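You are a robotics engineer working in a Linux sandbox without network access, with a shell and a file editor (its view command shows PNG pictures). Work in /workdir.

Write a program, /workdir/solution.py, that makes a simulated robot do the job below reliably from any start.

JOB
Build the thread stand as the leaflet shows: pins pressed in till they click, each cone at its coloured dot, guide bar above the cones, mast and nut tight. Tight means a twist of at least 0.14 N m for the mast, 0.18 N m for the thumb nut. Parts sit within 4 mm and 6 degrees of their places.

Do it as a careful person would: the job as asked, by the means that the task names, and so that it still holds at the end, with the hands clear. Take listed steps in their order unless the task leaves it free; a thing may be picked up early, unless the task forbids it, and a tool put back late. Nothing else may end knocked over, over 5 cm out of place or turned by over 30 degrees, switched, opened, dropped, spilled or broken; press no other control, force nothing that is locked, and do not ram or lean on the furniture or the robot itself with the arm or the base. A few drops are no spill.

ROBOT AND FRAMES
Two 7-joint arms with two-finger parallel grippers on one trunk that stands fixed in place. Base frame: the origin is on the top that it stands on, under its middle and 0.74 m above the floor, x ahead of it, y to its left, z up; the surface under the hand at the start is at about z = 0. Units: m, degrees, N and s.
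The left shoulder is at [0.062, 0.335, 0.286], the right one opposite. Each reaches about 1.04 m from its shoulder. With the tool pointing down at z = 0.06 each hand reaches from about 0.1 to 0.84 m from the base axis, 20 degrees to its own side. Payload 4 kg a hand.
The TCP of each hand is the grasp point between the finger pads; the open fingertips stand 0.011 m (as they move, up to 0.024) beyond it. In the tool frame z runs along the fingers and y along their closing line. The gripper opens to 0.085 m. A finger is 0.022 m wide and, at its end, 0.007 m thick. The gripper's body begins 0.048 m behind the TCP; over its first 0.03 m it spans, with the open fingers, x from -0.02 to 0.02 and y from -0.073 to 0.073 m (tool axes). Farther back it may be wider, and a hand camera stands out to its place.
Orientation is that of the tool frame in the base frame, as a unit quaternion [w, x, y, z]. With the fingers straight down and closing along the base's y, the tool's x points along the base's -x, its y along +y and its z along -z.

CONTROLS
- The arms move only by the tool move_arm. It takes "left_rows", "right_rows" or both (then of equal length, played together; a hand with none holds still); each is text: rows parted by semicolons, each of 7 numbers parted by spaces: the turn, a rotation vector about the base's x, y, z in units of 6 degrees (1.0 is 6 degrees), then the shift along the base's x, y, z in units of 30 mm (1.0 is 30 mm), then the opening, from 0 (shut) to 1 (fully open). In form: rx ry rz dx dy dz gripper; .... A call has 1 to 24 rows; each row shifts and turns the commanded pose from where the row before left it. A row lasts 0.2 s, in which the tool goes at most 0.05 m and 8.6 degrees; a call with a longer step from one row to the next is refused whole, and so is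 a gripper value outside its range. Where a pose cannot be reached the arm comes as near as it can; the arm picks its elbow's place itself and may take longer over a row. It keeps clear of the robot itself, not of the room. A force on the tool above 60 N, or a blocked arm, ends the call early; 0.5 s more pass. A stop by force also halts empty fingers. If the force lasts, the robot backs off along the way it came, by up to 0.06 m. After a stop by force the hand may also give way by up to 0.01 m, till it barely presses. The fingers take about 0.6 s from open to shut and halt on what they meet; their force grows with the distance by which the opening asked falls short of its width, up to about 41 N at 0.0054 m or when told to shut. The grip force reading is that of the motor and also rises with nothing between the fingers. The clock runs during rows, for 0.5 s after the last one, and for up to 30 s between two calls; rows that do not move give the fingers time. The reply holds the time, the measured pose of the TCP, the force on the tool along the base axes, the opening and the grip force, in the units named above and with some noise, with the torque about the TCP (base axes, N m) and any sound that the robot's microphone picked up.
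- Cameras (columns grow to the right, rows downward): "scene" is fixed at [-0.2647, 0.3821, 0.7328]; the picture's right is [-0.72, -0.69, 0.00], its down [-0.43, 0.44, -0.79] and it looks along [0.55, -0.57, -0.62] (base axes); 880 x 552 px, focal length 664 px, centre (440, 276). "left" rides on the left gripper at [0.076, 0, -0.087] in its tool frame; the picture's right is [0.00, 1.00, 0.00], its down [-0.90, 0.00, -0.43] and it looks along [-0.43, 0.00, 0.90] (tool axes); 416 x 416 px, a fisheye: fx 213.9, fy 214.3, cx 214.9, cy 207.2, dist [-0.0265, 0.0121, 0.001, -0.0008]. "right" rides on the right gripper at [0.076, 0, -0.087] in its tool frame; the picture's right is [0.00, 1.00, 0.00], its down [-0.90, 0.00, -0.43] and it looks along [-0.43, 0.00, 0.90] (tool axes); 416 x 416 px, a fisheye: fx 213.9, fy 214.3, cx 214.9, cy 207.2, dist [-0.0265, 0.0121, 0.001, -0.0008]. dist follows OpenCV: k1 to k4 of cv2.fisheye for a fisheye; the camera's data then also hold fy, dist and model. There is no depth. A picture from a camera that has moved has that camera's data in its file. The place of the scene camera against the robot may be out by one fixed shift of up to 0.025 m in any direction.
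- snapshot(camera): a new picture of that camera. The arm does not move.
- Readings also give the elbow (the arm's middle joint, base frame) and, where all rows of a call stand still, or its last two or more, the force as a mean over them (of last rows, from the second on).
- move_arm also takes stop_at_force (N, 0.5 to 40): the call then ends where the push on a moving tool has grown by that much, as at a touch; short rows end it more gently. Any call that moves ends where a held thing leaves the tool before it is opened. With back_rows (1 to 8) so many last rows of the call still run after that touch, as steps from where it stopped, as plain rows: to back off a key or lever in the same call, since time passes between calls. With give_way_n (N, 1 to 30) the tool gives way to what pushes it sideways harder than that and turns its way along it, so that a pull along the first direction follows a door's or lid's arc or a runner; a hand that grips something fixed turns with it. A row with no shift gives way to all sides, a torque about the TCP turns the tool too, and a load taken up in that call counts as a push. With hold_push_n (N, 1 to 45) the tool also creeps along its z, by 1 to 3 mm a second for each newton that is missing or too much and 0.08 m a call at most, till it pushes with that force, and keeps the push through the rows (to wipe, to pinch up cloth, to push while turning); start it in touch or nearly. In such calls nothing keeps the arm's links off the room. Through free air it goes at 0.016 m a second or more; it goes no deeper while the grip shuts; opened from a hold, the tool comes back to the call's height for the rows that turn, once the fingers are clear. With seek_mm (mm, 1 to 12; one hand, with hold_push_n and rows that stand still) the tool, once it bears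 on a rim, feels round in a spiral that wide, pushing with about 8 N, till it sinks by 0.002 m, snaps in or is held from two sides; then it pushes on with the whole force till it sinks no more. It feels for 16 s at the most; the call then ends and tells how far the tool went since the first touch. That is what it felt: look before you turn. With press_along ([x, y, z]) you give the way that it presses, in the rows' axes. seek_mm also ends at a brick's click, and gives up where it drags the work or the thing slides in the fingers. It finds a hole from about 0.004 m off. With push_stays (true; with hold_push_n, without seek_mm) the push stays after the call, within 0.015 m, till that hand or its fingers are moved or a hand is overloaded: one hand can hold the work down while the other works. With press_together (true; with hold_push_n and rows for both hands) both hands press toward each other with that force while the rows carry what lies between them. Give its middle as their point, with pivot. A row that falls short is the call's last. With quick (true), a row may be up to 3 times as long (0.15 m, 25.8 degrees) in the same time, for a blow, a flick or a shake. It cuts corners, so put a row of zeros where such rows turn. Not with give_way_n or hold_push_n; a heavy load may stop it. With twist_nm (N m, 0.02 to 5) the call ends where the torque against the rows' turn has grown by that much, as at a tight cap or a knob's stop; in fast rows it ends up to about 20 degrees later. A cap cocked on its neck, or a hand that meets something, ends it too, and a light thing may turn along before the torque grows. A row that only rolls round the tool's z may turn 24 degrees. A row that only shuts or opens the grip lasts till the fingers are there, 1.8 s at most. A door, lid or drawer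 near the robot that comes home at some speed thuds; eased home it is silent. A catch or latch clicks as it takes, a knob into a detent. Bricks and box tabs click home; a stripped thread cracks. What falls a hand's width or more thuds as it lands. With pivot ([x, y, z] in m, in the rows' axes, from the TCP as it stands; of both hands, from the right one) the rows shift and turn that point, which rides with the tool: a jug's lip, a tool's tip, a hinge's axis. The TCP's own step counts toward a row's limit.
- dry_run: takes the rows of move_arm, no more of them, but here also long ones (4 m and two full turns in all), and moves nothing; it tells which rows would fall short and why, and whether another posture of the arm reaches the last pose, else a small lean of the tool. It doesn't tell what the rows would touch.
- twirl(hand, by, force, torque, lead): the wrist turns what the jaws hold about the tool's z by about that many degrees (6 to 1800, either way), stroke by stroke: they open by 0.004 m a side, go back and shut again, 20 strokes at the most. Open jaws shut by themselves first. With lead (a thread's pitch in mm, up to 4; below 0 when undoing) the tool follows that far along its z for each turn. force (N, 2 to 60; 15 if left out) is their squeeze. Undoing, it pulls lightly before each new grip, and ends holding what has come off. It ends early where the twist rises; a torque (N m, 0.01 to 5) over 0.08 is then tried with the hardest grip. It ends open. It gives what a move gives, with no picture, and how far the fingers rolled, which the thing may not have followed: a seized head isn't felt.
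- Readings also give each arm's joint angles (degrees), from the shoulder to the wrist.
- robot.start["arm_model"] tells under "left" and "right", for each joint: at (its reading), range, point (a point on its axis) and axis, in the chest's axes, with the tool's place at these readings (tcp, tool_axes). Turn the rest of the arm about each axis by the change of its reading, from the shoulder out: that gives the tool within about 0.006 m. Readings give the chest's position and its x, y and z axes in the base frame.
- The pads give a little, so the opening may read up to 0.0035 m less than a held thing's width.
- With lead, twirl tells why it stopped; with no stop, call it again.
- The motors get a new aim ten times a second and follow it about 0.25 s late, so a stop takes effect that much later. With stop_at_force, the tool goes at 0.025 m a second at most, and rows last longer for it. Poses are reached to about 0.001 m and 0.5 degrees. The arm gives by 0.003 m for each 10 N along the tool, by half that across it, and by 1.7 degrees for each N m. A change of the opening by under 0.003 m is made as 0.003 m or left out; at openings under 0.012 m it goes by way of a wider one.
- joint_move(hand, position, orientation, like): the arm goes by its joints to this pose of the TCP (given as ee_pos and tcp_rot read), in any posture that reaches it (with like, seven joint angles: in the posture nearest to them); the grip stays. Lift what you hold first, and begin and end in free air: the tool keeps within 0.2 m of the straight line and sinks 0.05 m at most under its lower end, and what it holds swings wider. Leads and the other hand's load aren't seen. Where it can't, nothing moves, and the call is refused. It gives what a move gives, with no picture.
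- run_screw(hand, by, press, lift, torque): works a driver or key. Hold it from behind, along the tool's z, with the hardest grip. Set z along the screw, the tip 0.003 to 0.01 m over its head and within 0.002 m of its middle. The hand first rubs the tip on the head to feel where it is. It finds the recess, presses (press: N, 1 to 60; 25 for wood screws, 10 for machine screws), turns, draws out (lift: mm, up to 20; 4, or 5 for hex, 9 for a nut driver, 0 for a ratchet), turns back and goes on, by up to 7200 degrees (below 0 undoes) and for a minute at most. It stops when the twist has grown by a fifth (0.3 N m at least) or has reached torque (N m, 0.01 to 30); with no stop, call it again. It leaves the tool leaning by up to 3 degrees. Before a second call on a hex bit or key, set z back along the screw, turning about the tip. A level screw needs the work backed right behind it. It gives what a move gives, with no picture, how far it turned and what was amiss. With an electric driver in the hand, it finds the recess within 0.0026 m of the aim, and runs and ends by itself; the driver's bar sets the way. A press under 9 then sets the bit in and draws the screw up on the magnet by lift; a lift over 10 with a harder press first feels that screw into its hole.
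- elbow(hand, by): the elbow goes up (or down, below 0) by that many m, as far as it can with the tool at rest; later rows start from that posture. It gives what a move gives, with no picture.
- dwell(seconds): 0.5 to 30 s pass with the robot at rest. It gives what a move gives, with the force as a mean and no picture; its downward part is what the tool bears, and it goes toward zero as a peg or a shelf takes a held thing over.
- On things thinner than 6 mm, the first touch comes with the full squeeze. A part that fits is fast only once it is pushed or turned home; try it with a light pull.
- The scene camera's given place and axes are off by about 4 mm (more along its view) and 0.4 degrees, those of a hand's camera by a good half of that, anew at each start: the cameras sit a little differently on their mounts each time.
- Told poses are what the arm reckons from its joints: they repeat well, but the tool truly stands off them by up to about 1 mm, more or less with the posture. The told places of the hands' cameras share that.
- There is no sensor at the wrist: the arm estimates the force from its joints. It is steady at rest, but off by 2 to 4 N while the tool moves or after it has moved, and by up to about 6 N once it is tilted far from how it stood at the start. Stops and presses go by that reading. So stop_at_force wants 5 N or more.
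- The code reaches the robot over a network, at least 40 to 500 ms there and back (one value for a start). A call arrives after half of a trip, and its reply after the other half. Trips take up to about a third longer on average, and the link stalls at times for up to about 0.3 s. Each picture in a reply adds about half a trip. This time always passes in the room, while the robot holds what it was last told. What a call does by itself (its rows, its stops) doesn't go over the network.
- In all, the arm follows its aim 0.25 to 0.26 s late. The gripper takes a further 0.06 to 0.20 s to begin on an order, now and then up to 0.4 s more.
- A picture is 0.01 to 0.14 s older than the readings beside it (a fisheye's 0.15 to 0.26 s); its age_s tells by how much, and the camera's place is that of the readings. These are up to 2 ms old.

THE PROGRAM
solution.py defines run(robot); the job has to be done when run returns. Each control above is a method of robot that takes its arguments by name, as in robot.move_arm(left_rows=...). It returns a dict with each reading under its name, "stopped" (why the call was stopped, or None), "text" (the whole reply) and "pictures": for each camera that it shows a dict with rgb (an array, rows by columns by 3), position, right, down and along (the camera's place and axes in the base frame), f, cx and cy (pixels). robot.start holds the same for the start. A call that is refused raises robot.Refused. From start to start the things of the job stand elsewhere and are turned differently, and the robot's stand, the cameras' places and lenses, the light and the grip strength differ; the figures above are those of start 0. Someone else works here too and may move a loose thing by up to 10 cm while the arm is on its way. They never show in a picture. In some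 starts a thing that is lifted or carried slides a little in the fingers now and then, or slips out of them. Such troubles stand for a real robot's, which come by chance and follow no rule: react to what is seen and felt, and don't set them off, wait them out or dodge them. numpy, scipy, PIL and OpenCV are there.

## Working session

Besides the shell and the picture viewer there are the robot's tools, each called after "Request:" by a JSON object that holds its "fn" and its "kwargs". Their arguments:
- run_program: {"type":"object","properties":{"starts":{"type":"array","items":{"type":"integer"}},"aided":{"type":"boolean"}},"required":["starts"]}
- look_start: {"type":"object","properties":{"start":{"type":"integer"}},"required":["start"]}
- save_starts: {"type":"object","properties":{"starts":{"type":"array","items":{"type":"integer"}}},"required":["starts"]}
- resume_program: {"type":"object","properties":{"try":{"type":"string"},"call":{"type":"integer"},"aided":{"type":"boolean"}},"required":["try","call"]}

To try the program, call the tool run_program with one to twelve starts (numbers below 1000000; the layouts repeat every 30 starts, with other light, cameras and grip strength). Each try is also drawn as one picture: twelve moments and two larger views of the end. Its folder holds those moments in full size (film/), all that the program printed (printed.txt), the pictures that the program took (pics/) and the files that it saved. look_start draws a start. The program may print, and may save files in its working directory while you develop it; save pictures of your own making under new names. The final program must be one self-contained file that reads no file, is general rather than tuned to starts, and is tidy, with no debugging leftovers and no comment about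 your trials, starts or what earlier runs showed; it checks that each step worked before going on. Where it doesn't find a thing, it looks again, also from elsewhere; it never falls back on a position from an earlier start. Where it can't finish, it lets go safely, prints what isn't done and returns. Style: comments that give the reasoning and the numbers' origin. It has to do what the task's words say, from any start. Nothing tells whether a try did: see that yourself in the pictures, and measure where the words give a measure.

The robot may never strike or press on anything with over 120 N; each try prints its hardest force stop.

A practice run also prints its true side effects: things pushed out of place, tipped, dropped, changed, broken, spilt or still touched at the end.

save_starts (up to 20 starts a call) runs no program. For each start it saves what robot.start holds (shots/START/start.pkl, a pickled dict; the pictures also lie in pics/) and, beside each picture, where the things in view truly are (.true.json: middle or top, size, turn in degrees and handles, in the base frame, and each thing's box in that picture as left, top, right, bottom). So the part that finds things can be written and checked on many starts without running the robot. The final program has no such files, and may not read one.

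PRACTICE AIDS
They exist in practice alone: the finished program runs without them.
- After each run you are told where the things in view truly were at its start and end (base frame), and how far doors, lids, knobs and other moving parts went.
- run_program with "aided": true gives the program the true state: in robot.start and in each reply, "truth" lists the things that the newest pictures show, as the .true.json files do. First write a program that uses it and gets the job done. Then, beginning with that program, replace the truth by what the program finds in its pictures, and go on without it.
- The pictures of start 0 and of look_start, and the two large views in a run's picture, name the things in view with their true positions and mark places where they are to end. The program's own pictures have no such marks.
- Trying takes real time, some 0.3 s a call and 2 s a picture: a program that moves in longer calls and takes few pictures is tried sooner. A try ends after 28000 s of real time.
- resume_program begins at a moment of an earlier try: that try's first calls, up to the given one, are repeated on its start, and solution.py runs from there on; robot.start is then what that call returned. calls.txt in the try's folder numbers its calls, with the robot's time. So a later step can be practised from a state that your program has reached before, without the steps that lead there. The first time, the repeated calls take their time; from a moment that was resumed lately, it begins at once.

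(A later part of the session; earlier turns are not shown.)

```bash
                                 if all(holder.distance(part.foot) > 0.004 for holder in self.holders)])
        for kind, colour in self.missing():
            if kind is not BAR:
                self.search(table, trust.copy(), Part(kind, np.zeros(3), colour=colour))
        dbg('loose', [(p.kind.name, p.colour, p.middle[:2].round(4).tolist(), round(p.tilt)) for p in self.loose])  # dev

    def search(self, table, trust, part):
        """Inspects the likeliest places, one after the other, till no such part is missing."""
        key = part.kind, part.colour
        for _ in range(self.missing()[key] + 2):
            trust *= clear_of([solid for other in self.loose for solid in other.solids()], 0.002)
            place = lead(table, part, trust) if self.missing()[key] else None
            if place is None:
                return
            trust[norm(MAP - place) < 0.015 + part.kind.height / 4] = 0
            self.inspect(part.resting(place, 0, 0))

    def inspect(self, part):
        """Looks closely at where a part may be. If it is there, it joins the loose ones as it lies."""
        views = self.look_closely(part)
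        if len(views) > 1:
            # The true pose scores 0.37 to 0.75, a place without the part about 0.15.
            score, seen = fit_pose(views, part)
            dbg('note inspect', part.kind.name, score, seen.middle, round(seen.tilt), round(seen.yaw))  # dev
            if score > 0.27 and all(norm(seen.middle - other.middle) > 0.012 for other in self.loose):
                self.loose.append(seen)
E
cat > src/h_job.py <<'E'
# ---------------------------------------------------------------- the job

# Where a part does not go on, it is tried 1.5 and 3 mm around: the chamfers take up about 1 mm.
# The pads centre it along their closing line, so the places across that line come first.
SEARCH = [np.zeros(3)] + [radius * turn('z', angle)[:, 0] for radius, count in ((0.0015, 6), (0.003, 12))
                          for angle in sorted(np.arange(count) * 360 / count, key=lambda a: abs(wrap(a, 180)))]
LEAST_TORQUE = {MAST: 0.14, NUT: 0.18}      # N m, from the job
TORQUE = {MAST: 0.3, NUT: 0.24}             # the mast has to stay tight while the nut is worked
THREAD_LEAD = 1.0                           # mm, an M6 thread
MOST_SKEW = 4.5                             # of the bar: the job's 6 degrees, less the pictures' error
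ATTEMPTS = 6


class Job(Workplace):
    """The handling of the parts, step by step."""

    def __init__(self, robot):
        super().__init__(robot)
        self.failures = (Trouble, robot.Refused)
        self.finished = []            # the steps that are also pressed home or tight, and checked
        self.rolled = Counter()       # degrees that the mast and the nut have been turned

    # ------------------------------------------------------------ choosing what to pick, and how

    def plan_fetch(self, step, parts):
        """The part, the grip and the column that suit this step best; None if there are none."""
        options = [(grip, part, hand) for part in parts for grip in fitting_grips(part) for hand in HANDS]
        least, plan, places = np.inf, None, {}
        for grip, part, hand in sorted(options, key=lambda option: option[0].cost):
            if grip.cost > least:
                break
            hold = (hand, *grip.held.foot.round(4))
            if hold not in places:
                places[hold] = place_columns(hand, step.part(self.base), grip.held, self.room(hand, placing=step))
            ends = np.array([place.joints for place in places[hold]])
            costs = np.array([place.cost for place in places[hold]])
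            if grip.cost + costs.min(initial=np.inf) < least:
                for pick in pick_columns(hand, part, grip, self.room(hand, picking=part)):
                    cost = grip.cost + self.entry_cost(pick) + (costs + swing_cost(ends, pick.joints)).min()
                    if cost < least:
                        least, plan = cost, (part, grip, pick)
        if plan: dbg('plan', least, plan[2].hand, plan[2].cost, plan[0].foot, plan[1].lean, round(upright_lean(plan[1].held)))  # dev
        return plan

    def plan_relay(self, part):
        """A grip and two columns that take the part to an open spot, as near upright as can be."""
        rooms = {hand: self.room(hand, picking=part) for hand in HANDS}
        spots = self.open_spots(rooms['left'])
        options = []
        for grip, hand in itertools.product(fallen_grips(part) if part.fallen else standing_grips(part, LEANS), HANDS):
            picks = pick_columns(hand, part, grip, rooms[hand])
            if picks and spots:
                pick, upright = self.nearest(picks), upright_lean(grip.held)
                # At the table the hand has room to lean from -45 to 65 degrees. A turn by 70 is enough
                # for a part to tip onto its foot, and takes a cap that is upside down half the way.
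                turned = np.clip(upright, -45, 65)
                for lean in [grip.lean] + [turned] * int(abs(turned - grip.lean) >= 70 and part.kind not in STEEL):
                    options.append((grip.cost + self.entry_cost(pick) + 3 * abs(lean - upright), grip, pick, lean))
        least, plan = np.inf, None
        for cost, grip, pick, lean in sorted(options, key=lambda option: option[0]):
            if cost > least - 30:
                break
            for put in rest_columns(pick.hand, grip, lean, spots, rooms[pick.hand]):
                if cost + put.cost + swing_cost(pick.joints, put.joints) < least:
                    least, plan = cost + put.cost + swing_cost(pick.joints, put.joints), (grip, pick, put)
        if plan is None:
            raise Trouble(f'no hand gets at the {part.kind.name}')
        dbg('note relay', round(least), plan[1].hand, 'lean', plan[0].lean, round(np.degrees(np.arcsin(plan[2].tool[2, 0]))), 'upright', round(upright_lean(plan[0].held)), 'to', plan[2].top)  # dev
        return plan

    # ------------------------------------------------------------ picking up and setting down

    def take_hold(self, part, grip, column):
        """Looks closely at the part and grips it; returns the arm and the part as it was seen."""
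        kind, tool, seen = part.kind, column.tool, part
        arm = self.enter(column, grip.opening)
        tcp = part.foot - tool @ grip.held.foot
        if not arm.can_go(tcp):
            raise Trouble(f'the {arm.name} arm does not reach the {kind.name}')
        hover = (headroom(grip.held, tool) + 0.016) * UP
        arm.go(tcp + hover, step=0.025)
        arm.robot.tag = 'hover ' + kind.name  # dev
        if part.fallen: arm.look()  # dev
        if not part.fallen:      # a fallen one has had its close look
            seen, score = fit_part(arm.look(), part, 0.008)
            dbg('hover', kind.name, score, (seen.foot - part.foot)[:2] * 1000, seen.yaw - part.yaw)  # dev
            # A part scores 0.32 and more, the steel ones 0.25; an empty place stays near 0.2.
            if score < (0.2 if kind in STEEL else 0.26) - 0.04 * bool(self.attempt):
                self.doubts.append(part.foot)
                raise Trouble(f'the {kind.name} is no longer where it was')
            tool = turn('z', seen.yaw - part.yaw) @ tool
            arm.go(seen.foot - tool @ grip.held.foot + hover, tool)
        arm.reach_down(hover[2])
        arm.set_opening(0)
        dbg('width', kind.name, arm.width * 1000, grip.width * 1000)  # dev
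        if abs(arm.width - grip.width) > 0.004:
            self.doubts.append(part.foot)
            raise Trouble(f'the fingers did not close on the {kind.name}')
        return arm, seen

    def pick(self, part, grip, column):
        """Grips the part, notes how it sits in the fingers, and lifts it."""
        try:
            arm, seen = self.take_hold(part, grip, column)
        finally:
            # If this fails, the part's place counts as unknown, so that it gets a close look.
            self.loose.remove(part)
        # The pads centre the part between them and turn it parallel to them; the rest stays as it was.
        frame = turn('y', np.degrees(np.arcsin(arm.tool[2, 0])) - grip.lean) @ grip.held.frame
        arm.held = Part(part.kind, (seen.foot - arm.tcp) @ arm.tool * [1, 0, 1], frame, part.colour)
        arm.source = seen, column
        arm.go(arm.aim + 0.03 * UP, step=0.008)
        arm.withdraw(step=0.02)
        return arm

    def let_go(self, arm, held):
        """Opens, and rises with the fingers closed in again so that they pass the mast."""
        arm.held = None
        arm.set_opening(max(arm.width, held.kind.width) + 2 * FINGER_ROOM)
        arm.go(arm.aim + (headroom(held, arm.tool) + PIN_SLIDE * (held.kind is PIN)) * UP, step=0.01)
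        arm.set_opening(max(held.kind.width, 0.014))
        arm.withdraw()

    def set_down(self, arm):
        """Lowers the held part till it, or a fingertip, touches, and lets go. It may hang lower than thought."""
        arm.feel_down(max(0.0, arm.load.span[0] - 0.012), step=0.005)
        arm.feel_down(min(0.022, arm.load.span[0] + 0.006))
        load = arm.load
        dbg('note down', load.span[0], round(load.tilt), arm.force)  # dev
        self.let_go(arm, arm.held)
        return load

    def put_back(self, arm):
        """Returns the held part to where it was taken from."""
        part, column = arm.source
        arm.withdraw(step=0.02)
        self.enter(column)
        arm.go(arm.aim + (part.foot - arm.load.foot) * LEVEL)
        if part.kind in STEEL and not part.fallen:
            entry = BLOCK_TOP if part.kind is PIN else MAST_FOOT + MAST.entry - BASE_TOP
            self.lower(arm, part.foot, entry, entry, part.foot[2])
            self.let_go(arm, arm.held)
        else:
            self.set_down(arm)

    def relay(self, part):
        """Takes a part that has fallen over or is hemmed in to an open spot, and stands it up if it can."""
        if part.kind in STEEL and not part.fallen:
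            raise Trouble(f'no arm can take the {part.kind.name} to its place')
        grip, pick, put = self.plan_relay(part)
        arm = self.pick(part, grip, pick)
        self.enter(put)
        load = self.set_down(arm)
        standing = part.resting(load.middle, 0, load.yaw)
        if part.fallen:
            self.inspect(standing)
        else:
            self.loose.append(standing)

    # ------------------------------------------------------------ setting a part on

    def touch_down(self, arm, spot, floor):
        """Takes the held part level to above the spot and lowers it till it touches; its foot's height."""
        for _ in range(3):
            error = (spot - arm.load.foot) * LEVEL
            if norm(error) < 0.0003:
                break
            arm.go(arm.aim + error, step=0.02)
        arm.feel_down(arm.load.foot[2] - floor)
        dbg('touch', arm.held.kind.name, (arm.load.foot - spot) * 1000, arm.force, arm.heard)  # dev
        return arm.load.foot[2]

    def lower(self, arm, spot, entry, catch, rest):
        """Feels the held part onto its pin or stud, or into its hole, till it comes to bear.

        Its foot meets these at the height entry, can be caught as low as catch, and bears at rest.
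        """
        sink, floor = catch - rest, rest - 0.008
        # A part that has slid down in the fingers touches early, and could be taken for a caught one.
        # Where the two heights are close, a touch well beside the way in tells them apart.
        unsure = sink < 0.0105
        lift = (0.004 + sink * unsure) * UP
        arm.heard = False
        if arm.feel_down(arm.load.foot[2] - entry - 0.005, step=0.004):
            dbg('early', arm.load.foot[2])  # dev
            arm.go(arm.aim + lift, step=0.008)
        for offset in SEARCH:
            height = self.touch_down(arm, spot + arm.tool_yaw @ offset, floor)
            if unsure and not arm.heard and height > rest + 0.6 * sink:
                arm.go(arm.aim + lift, step=0.008)
                slide = self.touch_down(arm, spot + 0.0065 * arm.tool[:, 1], floor) - catch
                dbg('slide', slide * 1000)  # dev
                unsure = False
                if slide > 0.002:
                    arm.held.foot -= slide * arm.tool[2]
                    arm.go(arm.aim + lift, step=0.008)
                    height = self.touch_down(arm, spot + arm.tool_yaw @ offset, floor)
            if arm.heard or rest - 0.003 < height < rest + 0.6 * sink:
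                return
            if height < rest:
                break
            arm.go(arm.aim + lift, step=0.008)
        raise Trouble(f'the {arm.held.kind.name} does not go on')

    def set_on(self, arm, step):
        """Takes the held part to its place on the base and lowers it till it bears."""
        kind, target = step.kind, step.part(self.base)
        self.enter(self.nearest(place_columns(arm.name, target, arm.held, self.room(arm.name, placing=step))))
        if not arm.can_go(arm.aim + target.foot - arm.load.foot):
            raise Trouble(f'the {arm.name} arm does not reach the place of the {step}')
        # Seen from the posture that does the work, the base's place takes up the arm's own error.
        arm.robot.tag = 'high ' + kind.name  # dev
        high, in_the_way = arm.look(), arm.load.solids()
        self.track_base([high], solids=in_the_way)
        arm.go(arm.aim + self.base.at(step.along, 0, kind.entry + LOOK_HEIGHT) - arm.load.foot, step=0.02)
        arm.robot.tag = 'over ' + kind.name  # dev
        self.track_base([arm.look(), high], solids=in_the_way + arm.load.solids())
        spot = self.base.at(step.along)
        arm.go(arm.aim + (spot - arm.load.foot) * LEVEL)
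        # A seat can also be caught on its socket's rim.
        self.lower(arm, spot, kind.entry, PIN.entry if kind is SEAT else kind.entry, kind.rest)

    def is_on(self, step, views=()):
        """Whether the part's paint shows at its place, in these views or else from round about."""
        part = step.part(self.base, step.kind.rest)

        def shown(views):
            # Much of a cone is hidden by its white top and its neighbours.
            dbg('shown', part.kind.name, [round(float(painted_share(view, part)), 2) for view in views])  # dev
            return any(painted_share(view, part) > (0.2 if part.kind is CONE else 0.55) for view in views)
        return shown(views) or shown(self.look_closely(part))

    def bring(self, step):
        """Fetches a part for this step and sets it on."""
        for _ in range(4):      # a cap that is hemmed in and upside down takes three relays
            parts = [part for part in self.loose if (part.kind, part.colour) == (step.kind, step.colour)]
            if not parts:
                raise Trouble(f'no loose {step.kind.name} is in view')
            plan = self.plan_fetch(step, parts)
            if plan:
                break
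            self.relay(parts[self.attempt % len(parts)])
        else:
            raise Trouble(f'no arm can take the {step.kind.name} to its place')
        arm = self.pick(*plan)
        self.set_on(arm, step)
        # From here on the part belongs to the stand, and is not taken back whatever happens.
        held, arm.held = arm.held, None
        self.done.append(step)
        if step.kind is PIN:
            arm.press(PIN.rest - PIN.home + PIN_SLIDE)
            dbg('click', arm.heard)  # dev
            if arm.heard:
                self.finished.append(step)
        self.let_go(arm, held)
        arm.robot.tag = 'done ' + step.kind.name  # dev
        # The steel parts hardly show; they are checked by the click and the twist.
        if step.kind not in STEEL and not self.is_on(step, [arm.look()]):
            self.done.remove(step)
            raise Trouble('it is not on its place')

    # ------------------------------------------------------------ making parts fast

    def press_home(self, step):
        """Presses a pin that did not click in the fingers with their shut tips, which also feel its height."""
        tcp = step.part(self.base, PIN.rest).at(UP * (PIN.height + fingertip(0)))
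        arm = self.enter(self.nearest([column for hand in HANDS for column in columns(
            hand, np.tile(tcp, (len(YAWS), 1)), tool_frame(YAWS), (0.03, 0.11), hand_balls(0),
            self.room(hand, placing=step))]), 0)
        arm.go(tcp + 0.02 * UP, step=0.02)
        arm.heard = False
        there = arm.feel_down(0.03)
        if there:
            arm.press(0.007)
        height = PIN.rest + arm.tcp[2] - tcp[2]
        dbg('note pressed', there, height, arm.heard, arm.force)  # dev
        arm.withdraw()
        if not there:
            self.done.remove(step)
            raise Trouble('it is not in its socket')
        if not arm.heard and height > PIN.home + 0.002:
            raise Trouble('it does not click home')

    def enter_twirl(self, step, strokes):
        """Brings a hand above the mast or the nut, with room for the longest of these strokes."""
        target = step.part(self.base)
        grip = next(standing_grips(target, (0,)))
        for stroke in strokes:
            found = [column for hand in HANDS for column in
                     twirl_columns(hand, target, grip, stroke, self.room(hand, placing=step))]
            if found:
                break
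        dbg('twirl', stroke, len(found))  # dev
        return self.enter(self.nearest(found), grip.opening), grip, stroke

    def twirl(self, arm, grip, by, torque):
        """Grips the mast or the nut, turns it clockwise and comes up again; returns why it stopped, if it did."""
        kind, tool = grip.held.kind, arm.aim_tool
        rise = headroom(grip.held, tool) + 0.004
        height = max(kind.home, kind.rest - self.rolled[kind] / 360 * THREAD_LEAD / 1000) + rise
        arm.go(self.base.at(0, 0, height) - tool @ grip.held.foot)
        arm.robot.tag = 'twirl ' + kind.name  # dev
        self.track_base([arm.look()])
        arm.go(self.base.at(0, 0, height) - tool @ grip.held.foot)
        start, posture = arm.aim, arm.joints
        arm.reach_down(rise)
        arm.call('twirl', hand=arm.name, by=by, force=15, torque=torque, lead=THREAD_LEAD * int(np.sign(by)))
        arm.aim_here()
        stopped, arm.opening = arm.stopped, arm.width
        dbg('twirled', arm.width, arm.text[-300:].replace('\n', ' / '))  # dev
        # The fingers end 4 mm a side wider than what they held.
        if arm.width < kind.width - 0.004:
            self.done.remove(Step(kind))
            self.rolled[kind] = 0
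            raise Trouble('it is not on its stud')
        rolled = re.search(r'fingers rolled: -?([\d.]+)', arm.text)
        self.rolled[kind] += np.sign(by) * float(rolled[1]) if rolled else by
        arm.set_opening(grip.opening)
        arm.go(start)
        if not stopped:
            arm.swing(posture, start, tool)
        return stopped

    def tighten(self, step):
        """Twirls the mast or the nut till the twist has reached its torque."""
        kind = step.kind
        arm, grip, stroke = self.enter_twirl(step, (720, 130, 70))
        expected = 360 * (kind.rest - kind.home) * 1000 / THREAD_LEAD
        for _ in range(int(1.5 * expected / stroke) + 1):
            stopped = self.twirl(arm, grip, stroke, TORQUE[kind])
            if stopped:
                break
        dbg('rolled', kind.name, self.rolled[kind], stopped)  # dev
        arm.withdraw()
        told = re.search(r'at about ([\d.]+) N m', stopped)
        twist = TORQUE[kind] if 'rose to the torque' in stopped else float(told[1]) if told else 0
        if twist < 1.2 * LEAST_TORQUE[kind]:
            raise Trouble('it does not get tight')
        # An early stop may be the hand meeting something: it has to come again in another posture.
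        if self.rolled[kind] < 0.6 * expected and self.attempt < 2:
            raise Trouble('it stopped turning too early')

    def skewed_bar(self):
        """The bar as it lies, if the nut has dragged it round too far; else None."""
        bar = Step(BAR).part(self.base)
        views = self.look_closely(bar)
        if not views:
            raise Trouble('no camera gets a view of the bar')
        self.track_base(views)
        bar = Step(BAR).part(self.base)
        _, skew, _s = fit_level(views, lambda view: part_edges(view, bar), bar.middle, 0.0015, 20,
                               Step(NUT).part(self.base).solids())
        dbg('note skew', skew, _s)  # dev
        return Part(BAR, bar.foot, turn('z', skew) @ bar.frame) if abs(skew) > MOST_SKEW else None

    def straighten(self, bar):
        """Slackens the nut by a third of a turn and turns the bar back above the cones."""
        arm, grip, stroke = self.enter_twirl(Step(NUT), (-120, -60))
        self.twirl(arm, grip, stroke, 2 * TORQUE[NUT])
        arm.withdraw()
        options = [(grip, column) for grip in standing_grips(bar, (0,)) if 0.05 < abs(grip.held.foot[0]) < 0.07
                   for hand in HANDS for column in pick_columns(hand, bar, grip, self.room(hand, placing=Step(BAR)))]
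        if not options:
            raise Trouble('no hand gets at the bar')
        grip, column = min(options, key=lambda option: option[0].cost + self.entry_cost(option[1]))
        arm, seen = self.take_hold(bar, grip, column)
        back = turn('z', wrap(self.base.yaw - seen.yaw, 180))
        arm.go(seen.foot + back @ (arm.aim - seen.foot), back @ arm.aim_tool, step=0.003)
        self.let_go(arm, grip.held)

    # ------------------------------------------------------------ the whole job

    def carry_out(self, step):
        if step not in self.done:
            self.bring(step)
        if step.kind is PIN and step not in self.finished:
            self.press_home(step)
        if step.kind in TORQUE:
            self.tighten(step)
        bar = step.kind is NUT and self.skewed_bar()
        if bar:
            self.straighten(bar)
            self.tighten(step)
            if self.skewed_bar():
                raise Trouble('the bar does not stay above the cones')
        self.finished.append(step)

    def clear_hands(self):
        """Puts back what is held, lets go of anything else, and comes up."""
        for arm in self.arms.values():
            if arm.held:
                self.put_back(arm)
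            elif arm.opening < arm.width - 0.002:
                arm.set_opening(arm.width + 2 * FINGER_ROOM)
            arm.withdraw()

    def recover(self, step):
        """Takes stock anew. A part that is lost may have fallen onto its place."""
        self.resurvey()
        if (step not in self.done and step.kind not in STEEL and self.missing()[step.kind, step.colour]
                and self.is_on(step)):
            self.done.append(step)

    def persist(self, step=None):
        """Carries out a step, or with none gets the bearings; after a failure it looks and tries again."""
        for self.attempt in range(ATTEMPTS):
            try:
                if self.attempt:
                    self.clear_hands()
                if step is None:
                    return self.get_bearings()
                if self.attempt:
                    self.recover(step)
                return self.carry_out(step)
            except self.failures as failure:
                dbg('TROUBLE', failure)  # dev
                print(f'{step or "survey"}: {failure}')
                for arm in self.arms.values(): arm.robot.tag = 'trouble'; arm.parked or dev_snap(arm)  # dev
        raise Trouble(f'the {step or "survey"} failed {ATTEMPTS} times')

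    def stand_down(self):
        """Leaves the hands empty and parked, as far as that can be done."""
        with suppress(*self.failures):
            self.clear_hands()
        for arm in self.arms.values():
            with suppress(*self.failures):
                if arm.held:
                    self.set_down(arm)
                arm.withdraw()
                self.park(arm)

    def build(self):
        try:
            self.persist()
            for step in self.steps:
                dbg('=====', str(step))  # dev
                self.persist(step)
            print('The thread stand is built.')
        except Trouble as trouble:
            left = ', '.join(str(step) for step in self.steps if step not in self.finished)
            print(f'Stopped: {trouble}. Not done: {left or "all steps"}.')
        self.stand_down()


def run(robot):
    robot = Recorder(robot); job = Job(robot); _ctx.append(lambda: dev_ctx(job)); return job.build()  # dev
    Job(robot).build()
E
rm src/g_job.py; python3 - <<'E'
import re
p='/workdir/src/e_arm.py'; s=open(p).read()
s=s.replace('''    @property
    def tool_yaw(self):''','''    def withdraw(self, step=0.04):
        """Goes back up the column that it is in."""
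        if self.aim[2] < self.ceiling - 0.001:
            self.go([*self.aim[:2], self.ceiling], step=step)

    @property
    def parked(self):
        return np.abs(self.joints - PARKED)[:6].max() < 5

    @property
    def tool_yaw(self):''')
open(p,'w').write(s)
p='/workdir/src/a_head.py'; s=open(p).read()
s=s.replace("from dataclasses","from contextlib import suppress\nfrom dataclasses"); open(p,'w').write(s)
p='/workdir/src/d2_find.py'; s=open(p).read()
i=s.index('def leads(')
s=s[:i]+'''def lead(table, part, trust):
    """The likeliest place of a missing part like this one, however it may lie on the wood; or None."""
    kind = part.kind
    radius, half = max(piece[0] for piece in kind.body), kind.height / 2
    paint = table.blend(lambda view: view.paint(part), min(radius, half + 0.003))

    def line(share_of):
        """High where a line stands out on both sides, which an edge does not."""
        def strip(low, high):
            return share_of(paint, lambda u, v: (abs(u) < half - 0.008) & (v > low) & (v < high), half + 0.01)
        return trust * (strip(-0.003, 0.003) - np.maximum(strip(radius + 0.002, radius + 0.008),
                                                          strip(-radius - 0.008, -radius - 0.002)))
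    if kind in STEEL:
        score, place, _ = best_turned(line, np.arange(0, 180, 4.0))
        dbg('   line', score, place)  # dev
        return place if score > 0.1 else None
    size = np.hypot(radius, half)
    blobs = (ring_share(paint, 0, 0.7 * radius) * (1 - ring_share(paint, size + 0.004, size + 0.01)) ** 2
             * ring_share(table.mean(('wood', 'yellow'), 0.0), size + 0.01, size + 0.04))
    return next(iter(peaks(trust * blobs, 1, 0.1)), None)
'''
i=s.index('def turned_scores'); j=s.index('def find_oblong')
s=s[:i]+'''def best_turned(rate, yaws):
    """The score, place and yaw where rate(share_of) is highest; share_of takes shapes in the turned axes."""
    best = (-np.inf, None, None)
    for yaw in yaws:
        cos, sin = np.cos(np.radians(yaw)), np.sin(np.radians(yaw))
        scores = rate(lambda image, inside, size: share(
            image, lambda x, y: inside(x * cos + y * sin, y * cos - x * sin), size))
        if scores.max() > best[0]:
            best = (scores.max(), MAP.reshape(-1, 3)[scores.argmax()].copy(), yaw)
    return best


'''+s[j:]
open(p,'w').write(s)
p='/workdir/src/z_dev.py'; s=open(p).read()
i=s.index('def dev_pins'); j=s.index('def dev_ctx'); s=s[:i]+"def dev_snap(arm):\n    arm.robot.snapshot(camera=arm.name)\n"+s[j:]
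open(p,'w').write(s)
p='/workdir/build.py'; s=open(p).read(); s=s.replace("'g_job'","'g_place','h_job'"); open(p,'w').write(s)
E
cd /workdir && python3 build.py && python3 -m pyflakes solution.py 2>&1 | head; grep -n "above\b" src/*.py | grep -v '"""\|#' | head
```

```text
2215 lines
python3.13: No module named pyflakes
src/d2_find.py:125:    The purple view from above, in its lower right corner, tells it from mats and other tables.
src/f_plan.py:38:    The part's given point lies on the pads' middle line, depth above the fingertips' lower corners.
src/g_place.py:131:        Nothing tall stands on the base's middle line yet, and the camera passes above the mast.
src/h_job.py:385:                raise Trouble('the bar does not stay above the cones')
```

```bash
cd /workdir && wc -l src/* && cat build.py && cat src/a_head.py src/b_geom.py src/b2_parts.py
```

```text
    24 src/a_head.py
   177 src/b2_parts.py
   198 src/b_geom.py
   149 src/c_view.py
   258 src/d2_find.py
   260 src/d_fit.py
   161 src/e_arm.py
   230 src/f_plan.py
   246 src/g_place.py
   447 src/h_job.py
    53 src/x_drop.py
    22 src/x_elbow.py
     5 src/x_surv2.py
    52 src/x_survey.py
    45 src/z_dev.py
  2327 total
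import sys,re
MODS=['a_head','b_geom','b2_parts','c_view','d_fit','d2_find','e_arm','f_plan','g_place','h_job']
def build(final=False,extra=()):
    src='\n\n'.join(open(f'/workdir/src/{m}.py').read() for m in MODS+([] if final else ['z_dev'])+list(extra))
    if final: src=''.join(l for l in src.splitlines(True) if not l.rstrip().endswith('# dev'))
    return src
if __name__=='__main__':
    a=sys.argv[1:]; final='final' in a
    src=build(final,[x for x in a if x!='final']); compile(src,'solution.py','exec'); open('/workdir/solution.py','w').write(src); print(len(src.splitlines()),'lines')
"""Builds the thread stand in the leaflet's order: mast, pins, seats, cones, caps, bar, nut.

Everything is found with the two hand cameras, which are first calibrated on the base's dots.
Lengths are in metres, angles in degrees, forces in newtons.
"""
import itertools
import re
from collections import Counter
from contextlib import suppress
from dataclasses import dataclass, field
from functools import cached_property

import cv2
import numpy as np
from scipy.optimize import least_squares
from scipy.spatial.transform import Rotation

UP = np.array([0.0, 0.0, 1.0])
LEVEL = np.array([1.0, 1.0, 0.0])      # takes the height out of a vector
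HANDS = ('left', 'right')


class Trouble(Exception):
    """A step did not work; the caller looks again and retries, or gives up."""
# ---------------------------------------------------------------- geometry

def turn(axis, degrees):
    """Rotation matrices about 'x', 'y' or 'z' for an angle or an array of angles."""
    angle = np.radians(np.asarray(degrees, float))
    i, j = {'x': (1, 2), 'y': (2, 0), 'z': (0, 1)}[axis]
    out = np.zeros(angle.shape + (3, 3)) + np.eye(3)
    out[..., i, i] = out[..., j, j] = np.cos(angle)
    out[..., j, i] = np.sin(angle)
    out[..., i, j] = -np.sin(angle)
    return out


def wrap(degrees, period=360.0):
    return (degrees + period / 2) % period - period / 2


def norm(vectors):
    return np.linalg.norm(vectors, axis=-1)


def unit(vectors):
    return vectors / np.maximum(norm(vectors), 1e-12)[..., None]


def frame_along(axis):
    """Some frame whose z is the given direction."""
    z = unit(np.asarray(axis, float))
    x = unit(np.cross([0, 1, 0] if abs(z[1]) < 0.9 else [1, 0, 0], z))
    return np.column_stack([x, np.cross(z, x), z])


def tool_frame(yaw, tilt=0.0):
    """Fingers down, camera toward -x; then leant by tilt (camera on top) and turned by yaw."""
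    return turn('z', yaw) @ turn('y', tilt) @ np.diag([-1.0, 1.0, -1.0])


@dataclass
class Solid:
    """An obstacle: a box, or a cylinder about its frame's z."""
    centre: np.ndarray
    half: tuple
    frame: np.ndarray
    round: bool = False

    def distance(self, points):
        local = np.abs((points - self.centre) @ self.frame)
        if self.round:
            over = np.stack([np.hypot(local[..., 0], local[..., 1]), local[..., 2]], -1)
        else:
            over = local
        over = over - self.half
        return norm(np.maximum(over, 0)) + np.minimum(over.max(-1), 0)


def box(centre, half, frame=np.eye(3)):
    return Solid(np.asarray(centre, float), tuple(half), frame)


def rod(start, end, radius):
    start, end = np.asarray(start, float), np.asarray(end, float)
    return Solid((start + end) / 2, (radius, norm(end - start) / 2), frame_along(end - start), True)


def clearance(centres, radii, solids):
    """Least gap between sets of balls (centres: ... x balls x 3) and the solids, up to 0.1 m."""
    gap = np.full(centres.shape[:-2], 0.1)
    low, high = centres.reshape(-1, 3).min(0), centres.reshape(-1, 3).max(0)
    for solid in solids:
        apart = norm(solid.centre - np.clip(solid.centre, low, high))
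        if apart < norm(solid.half) + radii.max() + 0.1:
            gap = np.minimum(gap, (solid.distance(centres) - radii).min(-1))
    return gap


# ---------------------------------------------------------------- the robot's shape

# Link lengths and joint ranges as robot.start['arm_model'] gives them. The links' small sideways
# offsets are left out, which costs up to 15 mm: good enough to choose postures and to keep the
# arm's links clear, while the hand's own clearance is always worked out from its exact pose.
SIDE = {'left': 1, 'right': -1}
UPPER_ARM, FOREARM, WRIST_TO_TCP = 0.4208, 0.3143, 0.3095
JOINT_LOW = np.array([-175, -126, -175, 2, -175, -117, -175.0])
JOINT_HIGH = np.array([175, 126, 175, 145, 175, 117, 175.0])
FULL_OPENING = 0.085
FINGER_HALF_WIDTH = 0.011


def shoulder(hand):
    return np.array([0.06, 0.33 * SIDE[hand], 0.2858])


def forward(hand, joints):
    """Elbow, wrist, TCP and tool frame for joint angles (... x 7)."""
    q = np.moveaxis(np.asarray(joints, float), -1, 0)
    side = SIDE[hand]
    frame = turn('z', -side * q[0]) @ turn('y', q[1])
    elbow = shoulder(hand) + UPPER_ARM * frame[..., 2]
    frame = frame @ turn('z', side * q[2]) @ turn('y', q[3])
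    wrist = elbow + FOREARM * frame[..., 2]
    frame = frame @ turn('z', side * q[4]) @ turn('y', q[5]) @ turn('z', side * q[6] + 180)
    return elbow, wrist, wrist + WRIST_TO_TCP * frame[..., 2], frame


def split_zyz(frame, flip):
    """Angles a, b, c with frame = Rz(a) Ry(b) Rz(c); flip picks the solution with b < 0."""
    first = np.degrees(np.arctan2(frame[..., 1, 2], frame[..., 0, 2]))
    bend = np.degrees(np.arccos(np.clip(frame[..., 2, 2], -1, 1)))
    last = np.degrees(np.arctan2(frame[..., 2, 1], -frame[..., 2, 0]))
    return wrap(first + 180 * flip), np.where(flip, -bend, bend), wrap(last + 180 * flip)


def inverse(hand, tcp, frame, swivel=0.0, flip=False):
    """Joint angles for TCP poses, with the elbow swung by swivel out of its highest place.

    Beyond reach the elbow comes out straight, which lies outside its range.
    """
    reach = tcp - WRIST_TO_TCP * frame[..., 2] - shoulder(hand)
    length = np.clip(norm(reach), 0.15, UPPER_ARM + FOREARM - 1e-5)[..., None]
    along = unit(reach)
    foot = (UPPER_ARM ** 2 - FOREARM ** 2 + length ** 2) / (2 * length)
    rise = unit(UP - along * along[..., 2:])
    swivel = np.radians(swivel)[..., None]
    rise = np.cos(swivel) * rise + np.sin(swivel) * np.cross(along, rise)
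    upper = unit(along * foot + rise * np.sqrt(UPPER_ARM ** 2 - foot ** 2))
    fore = unit(along * length - upper * UPPER_ARM)
    hinge = unit(np.cross(upper, fore))
    first = np.stack([np.cross(hinge, upper), hinge, upper], -1)
    a1, q2, a3 = split_zyz(first, first[..., 2, 0] > 0)
    q4 = np.degrees(np.arccos(np.clip((upper * fore).sum(-1), -1, 1)))
    rest = np.swapaxes(first @ turn('y', q4), -1, -2) @ frame @ turn('z', 180)
    a5, q6, a7 = split_zyz(rest, flip)
    side = SIDE[hand]
    return np.stack(np.broadcast_arrays(-side * a1, q2, side * a3, q4, side * a5, q6, side * a7), -1)


def joint_margin(joints):
    return np.minimum(joints - JOINT_LOW, JOINT_HIGH - joints).min(-1)


def fingertip(width):
    """How far the fingertips stand beyond the TCP: they swing on links 57 mm long."""
    return np.sqrt(0.05715 ** 2 - (width / 2 - 0.0052) ** 2) - 0.0323


def hand_balls(width, closing_to=None):
    """Balls (x, y, z, radius; tool frame) that cover the gripper, its cameras and the wrist.

    The outline is measured in pictures of the gripper, in mm.
    """
    y, z = 500 * width, 1000 * fingertip(width if closing_to is None else closing_to)
    finger = [(x, y + 3.5, z - 4, 4) for x in (-7.5, 0, 7.5)]
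    finger += [(x, y + r - 1, z - back, r) for x in (-5, 5) for back, r in ((14, 6), (25, 7))]
    finger += [(0, y + 11, z - 37, 12), (0, y + 18, z - 51, 14)]
    finger += [(x, 30 + 0.5 * y, -57, 15) for x in (-5, 5)]
    finger += [(x, 44 + 0.3 * y, -80, 16) for x in (-5, 5)]
    finger += [(0, 13, -68, 21), (-41, 7, -101, 16), (-41, 7, -114, 16), (55, 28, -153, 24)]
    balls = finger + [(x, -side, back, r) for x, side, back, r in finger]
    balls += [(0, 0, -112, 38), (0, 0, -135, 39), (82, 0, -100, 21), (52, 0, -115, 14)]
    balls += [(55, 0, -153, 24)] + [(0, 0, -back, 46) for back in (170, 205, 240, 275)]
    return np.array(balls) / 1000


def placed(balls, tcp, frame):
    """Centres of tool-frame balls at the given poses."""
    return tcp[..., None, :] + balls[:, :3] @ np.swapaxes(frame, -1, -2)


def link_balls(hand, joints):
    """Balls along the forearm and the outer half of the upper arm; 60 mm covers the housings."""
    elbow, wrist = (point[..., None, :] for point in forward(hand, joints)[:2])
    upper = shoulder(hand) + np.linspace(0.45, 1, 5)[:, None] * (elbow - shoulder(hand))
    fore = elbow + np.linspace(0.2, 1, 5)[:, None] * (wrist - elbow)
    return np.concatenate([upper, fore], -2), np.full(10, 0.06)


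def arm_solids(hand, joints):
    """An arm as an obstacle for the other one."""
    elbow, wrist, tcp, _ = forward(hand, joints)
    return [rod(shoulder(hand), elbow, 0.07), rod(elbow, wrist, 0.07), rod(wrist, tcp, 0.1)]


def trunk_solids():
    """The two arms' pedestals and the camera post between them, as the pictures show them."""
    solids = [rod([0, 0, 0], [0, 0, 0.08], 0.052), rod([0, 0, 0], [0, 0, 0.15], 0.035),
              box([-0.01, 0, 0.14], (0.085, 0.03, 0.018)),
              rod([0.01, 0, 0.15], [-0.25, 0, 0.9], 0.03)]
    for hand in HANDS:
        x, y, z = shoulder(hand)
        solids += [rod([x, y, 0], [x, y, z], 0.05), box([x - 0.05, y, 0.04], (0.03, 0.04, 0.04)),
                   rod([x, y, z - 0.05], [x, y, z + 0.06], 0.072)]
    return solids


def trunk_balls():
    """The same, roughly, as balls: for what they hide from a camera."""
    balls = [(0, 0, 0.03, 0.05), (0, 0, 0.08, 0.04)] + [(x, 0, 0.14, 0.028) for x in (-0.06, -0.02, 0.02, 0.05)]
    return balls + [(*shoulder(hand)[:2], z, 0.046) for hand in HANDS for z in np.arange(0.03, 0.32, 0.04)]
# ---------------------------------------------------------------- the kit
# All sizes were measured in the hand cameras' pictures or felt with the fingers.

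BASE_HALF = (0.155, 0.0425)
BASE_TOP = 0.016
SOCKETS = (-0.122, -0.052, 0.052, 0.122)      # along the base
SOCKET_TOP = 0.027
DOT_SIDE = -0.032                             # each socket's dot lies this far across the base
PIN_SPACING = 0.05                            # in the block that the pins come in
BLOCK_TOP = 0.05
PIN_FOOT, MAST_FOOT = 0.005, 0.012            # heights at which they stand in their holders
LEAFLET_HALF = 0.215
CONE_COLOURS = ('red', 'yellow', 'green', 'blue')


@dataclass(frozen=True)
class Kind:
    name: str
    paint: tuple     # names in COLOURS; none for steel, and a cone has its thread's
    body: tuple      # stacked cylinders: (radius, lower end, upper end) from the part's foot
    rims: tuple      # circles that show as edges: (radius, height)
    width: float     # where it is gripped
    low: float       # the fingertips stay this far above its foot
    mid: float       # the height on its axis that lies on the pads' middle line
    leans: tuple     # of the tool as it fits the part, the best first
    entry: float     # height of its foot above the table where it meets its pin, stud or socket
    rest: float      # where it comes to bear, before any pressing or screwing
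    home: float      # and where it ends
    falls: tuple = ()    # tilts at which its shape lets it lie
    holds: tuple = ()    # heights on its axis at which a fallen one is gripped, the best first

    @property
    def height(self):
        return self.body[-1][2]


LEANS = (0, 12, -12, 24, -24, 36, -36)
MAST = Kind('mast', paint=(),
            body=((0.009, 0, 0.012), (0.006, 0.012, 0.124), (0.0125, 0.124, 0.15), (0.003, 0.15, 0.172)),
            rims=((0.0125, 0.15),), width=0.025, low=0.128, mid=0.14, leans=LEANS[:5],
            entry=0.030, rest=0.020, home=BASE_TOP, falls=(88.4,), holds=(0.1, 0.08))
PIN = Kind('pin', paint=(), body=((0.004, 0, 0.096),),
           rims=((0.0037, 0.0955),), width=0.008, low=0.066, mid=0.083, leans=LEANS,
           entry=0.028, rest=0.021, home=BASE_TOP, falls=(90,), holds=(0.07, 0.05))
# A seat goes 96 mm down its pin, which passes the palm only if the tool leans by 27 degrees or more.
SEAT = Kind('seat', paint=('white', 'grey'), body=((0.024, 0, 0.013),),
            rims=((0.0235, 0.013), (0.009, 0.013)), width=0.047, low=0.003, mid=0.016, leans=(36, 43, 30, 50),
            entry=0.112, rest=BASE_TOP, home=BASE_TOP)
# The thread tapers from 21 to 16 mm of radius, between a white foot and a white top.
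CONE = Kind('cone', paint=(),
            body=((0.021, 0, 0.004), (0.02, 0.004, 0.017), (0.019, 0.017, 0.03), (0.018, 0.03, 0.043),
                  (0.0167, 0.043, 0.055), (0.013, 0.055, 0.062)),
            rims=((0.013, 0.062), (0.0047, 0.062)), width=0.038, low=0.03, mid=0.046, leans=LEANS,
            entry=0.112, rest=0.029, home=0.029, falls=(95, 180), holds=(0.036, 0.026, 0.046))
CAP = Kind('cap', paint=('black', 'grey'), body=((0.016, 0, 0.0025), (0.012, 0.0025, 0.005), (0.0088, 0.005, 0.016)),
           rims=((0.016, 0.003), (0.0085, 0.016), (0.0043, 0.016)), width=0.017, low=0.0065, mid=0.016, leans=LEANS,
           entry=0.112, rest=0.091, home=0.091, falls=(117, 180), holds=(0.0012,))
BAR = Kind('bar', paint=('black', 'grey'), body=((0.009, 0, 0.012),),
           rims=((0.0035, 0.012),), width=0.018, low=0.003, mid=0.014, leans=(0, 12, 24),
           entry=0.188, rest=0.166, home=0.166)
NUT = Kind('nut', paint=('yellow',), body=((0.0135, 0, 0.016),),
           rims=((0.0135, 0.016), (0.003, 0.016)), width=0.027, low=0.004, mid=0.014, leans=(0,),
           entry=0.188, rest=0.184, home=0.178, falls=(90,), holds=(0.008,))
STEEL = (MAST, PIN)
BAR_HALF = (0.138, 0.009, 0.006)


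@dataclass(eq=False)
class Part:
    kind: Kind
    foot: np.ndarray
    frame: np.ndarray = field(default_factory=lambda: np.eye(3))
    colour: str = ''

    def at(self, point):
        return self.foot + point @ self.frame.T

    @property
    def middle(self):
        return self.at(UP * self.kind.height / 2)

    @property
    def yaw(self):
        """Of the bar's length, or of the way that a fallen part's top points."""
        return np.degrees(np.arctan2(-self.frame[0, 1], self.frame[1, 1]))

    @property
    def tilt(self):
        return np.degrees(np.arccos(np.clip(self.frame[2, 2], -1, 1)))

    @property
    def fallen(self):
        return self.tilt > 45

    @property
    def span(self):
        """The heights of its lowest and its highest point."""
        heights = [self.at(UP * end)[2] + side * radius * norm(self.frame[:2, 2])
                   for radius, *ends in self.kind.body for end in ends for side in (-1, 1)]
        return min(heights), max(heights)

    def carried(self, origin, frame=np.eye(3)):
        """The same part in the frame that this origin and frame are given in."""
        return Part(self.kind, origin + frame @ self.foot, frame @ self.frame, self.colour)

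    def resting(self, spot, tilt, yaw):
        """The same part on the table, with its middle above the spot."""
        part = Part(self.kind, np.zeros(3), turn('z', yaw) @ turn('y', tilt), self.colour)
        return part.carried((spot - part.middle) * LEVEL - part.span[0] * UP)

    def solids(self):
        if self.kind is BAR:
            return [box(self.middle, BAR_HALF, self.frame)]
        return [rod(self.at(UP * low), self.at(UP * high), radius) for radius, low, high in self.kind.body]

    def balls(self):
        """Balls (x, y, z, radius) that fill out the part."""
        if self.kind is BAR:
            balls = np.array([(x, 0, 0.006, 0.01) for x in np.linspace(-0.13, 0.13, 15)])
        else:
            balls = np.array([(0, 0, z, radius) for radius, low, high in self.kind.body
                              for z in np.linspace(low, high, int((high - low) / 0.015) + 3)[1:-1]])
        return np.column_stack([self.at(balls[:, :3]), balls[:, 3]])


@dataclass
class Base:
    middle: np.ndarray
    yaw: float

    def at(self, along, across=0.0, height=0.0):
        return self.middle + turn('z', self.yaw) @ [along, across, height]

    def solids(self):
        plate = box(self.at(0, 0, BASE_TOP / 2), (*BASE_HALF, BASE_TOP / 2), turn('z', self.yaw))
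        sockets = [rod(self.at(along), self.at(along, 0, SOCKET_TOP), 0.008) for along in SOCKETS]
        return [plate, rod(self.at(0), self.at(0, 0, MAST.entry), 0.003)] + sockets


@dataclass(frozen=True)
class Step:
    """A part and its place along the base."""
    kind: Kind
    along: float = 0.0
    colour: str = ''

    def __str__(self):
        where = f' at socket {SOCKETS.index(self.along) + 1}' if self.along else ''
        return f'{self.colour} {self.kind.name}{where}'.strip()

    def part(self, base, height=None):
        foot = base.at(self.along, 0, self.kind.home if height is None else height)
        return Part(self.kind, foot, turn('z', base.yaw), self.colour)


def under_leaflet(leaflet):
    edge, frame = leaflet[0], turn('z', leaflet[1])
    return box(edge + frame @ [0.1, 0, 0], (0.1, LEAFLET_HALF, 0.1), frame)


def furniture(leaflet):
    """The leaflet, which leans back by 31 degrees; and, less sure, the carton beside it and the wall."""
    edge, frame = leaflet[0], turn('z', leaflet[1])
    sheet = box(edge + frame @ [0.08, 0, 0.133], (0.004, LEAFLET_HALF + 0.01, 0.157), frame @ turn('y', 31))
    carton = box(edge + frame @ [0.09, -LEAFLET_HALF - 0.2, 0.045], (0.09, 0.17, 0.045), frame)
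    return sheet, [carton, box([edge[0] + 0.29, 0, 1], (0.1, 2, 1))]


def holders(parts):
    """The wooden plate under the mast and the block under the pins; both stay when the parts are gone."""
    solids = [rod(part.foot - MAST_FOOT * UP, part.foot, 0.04) for part in parts if part.kind is MAST]
    pins = [part.foot * LEVEL for part in parts if part.kind is PIN]
    if len(pins) > 1:
        first, last = max(itertools.combinations(pins, 2), key=lambda ends: norm(ends[0] - ends[1]))
        yaw = np.degrees(np.arctan2(*(last - first)[1::-1]))
        solids.append(box((first + last) / 2, (norm(last - first) / 2 + 0.028, 0.022, 0.025), turn('z', yaw)))
    return solids
```

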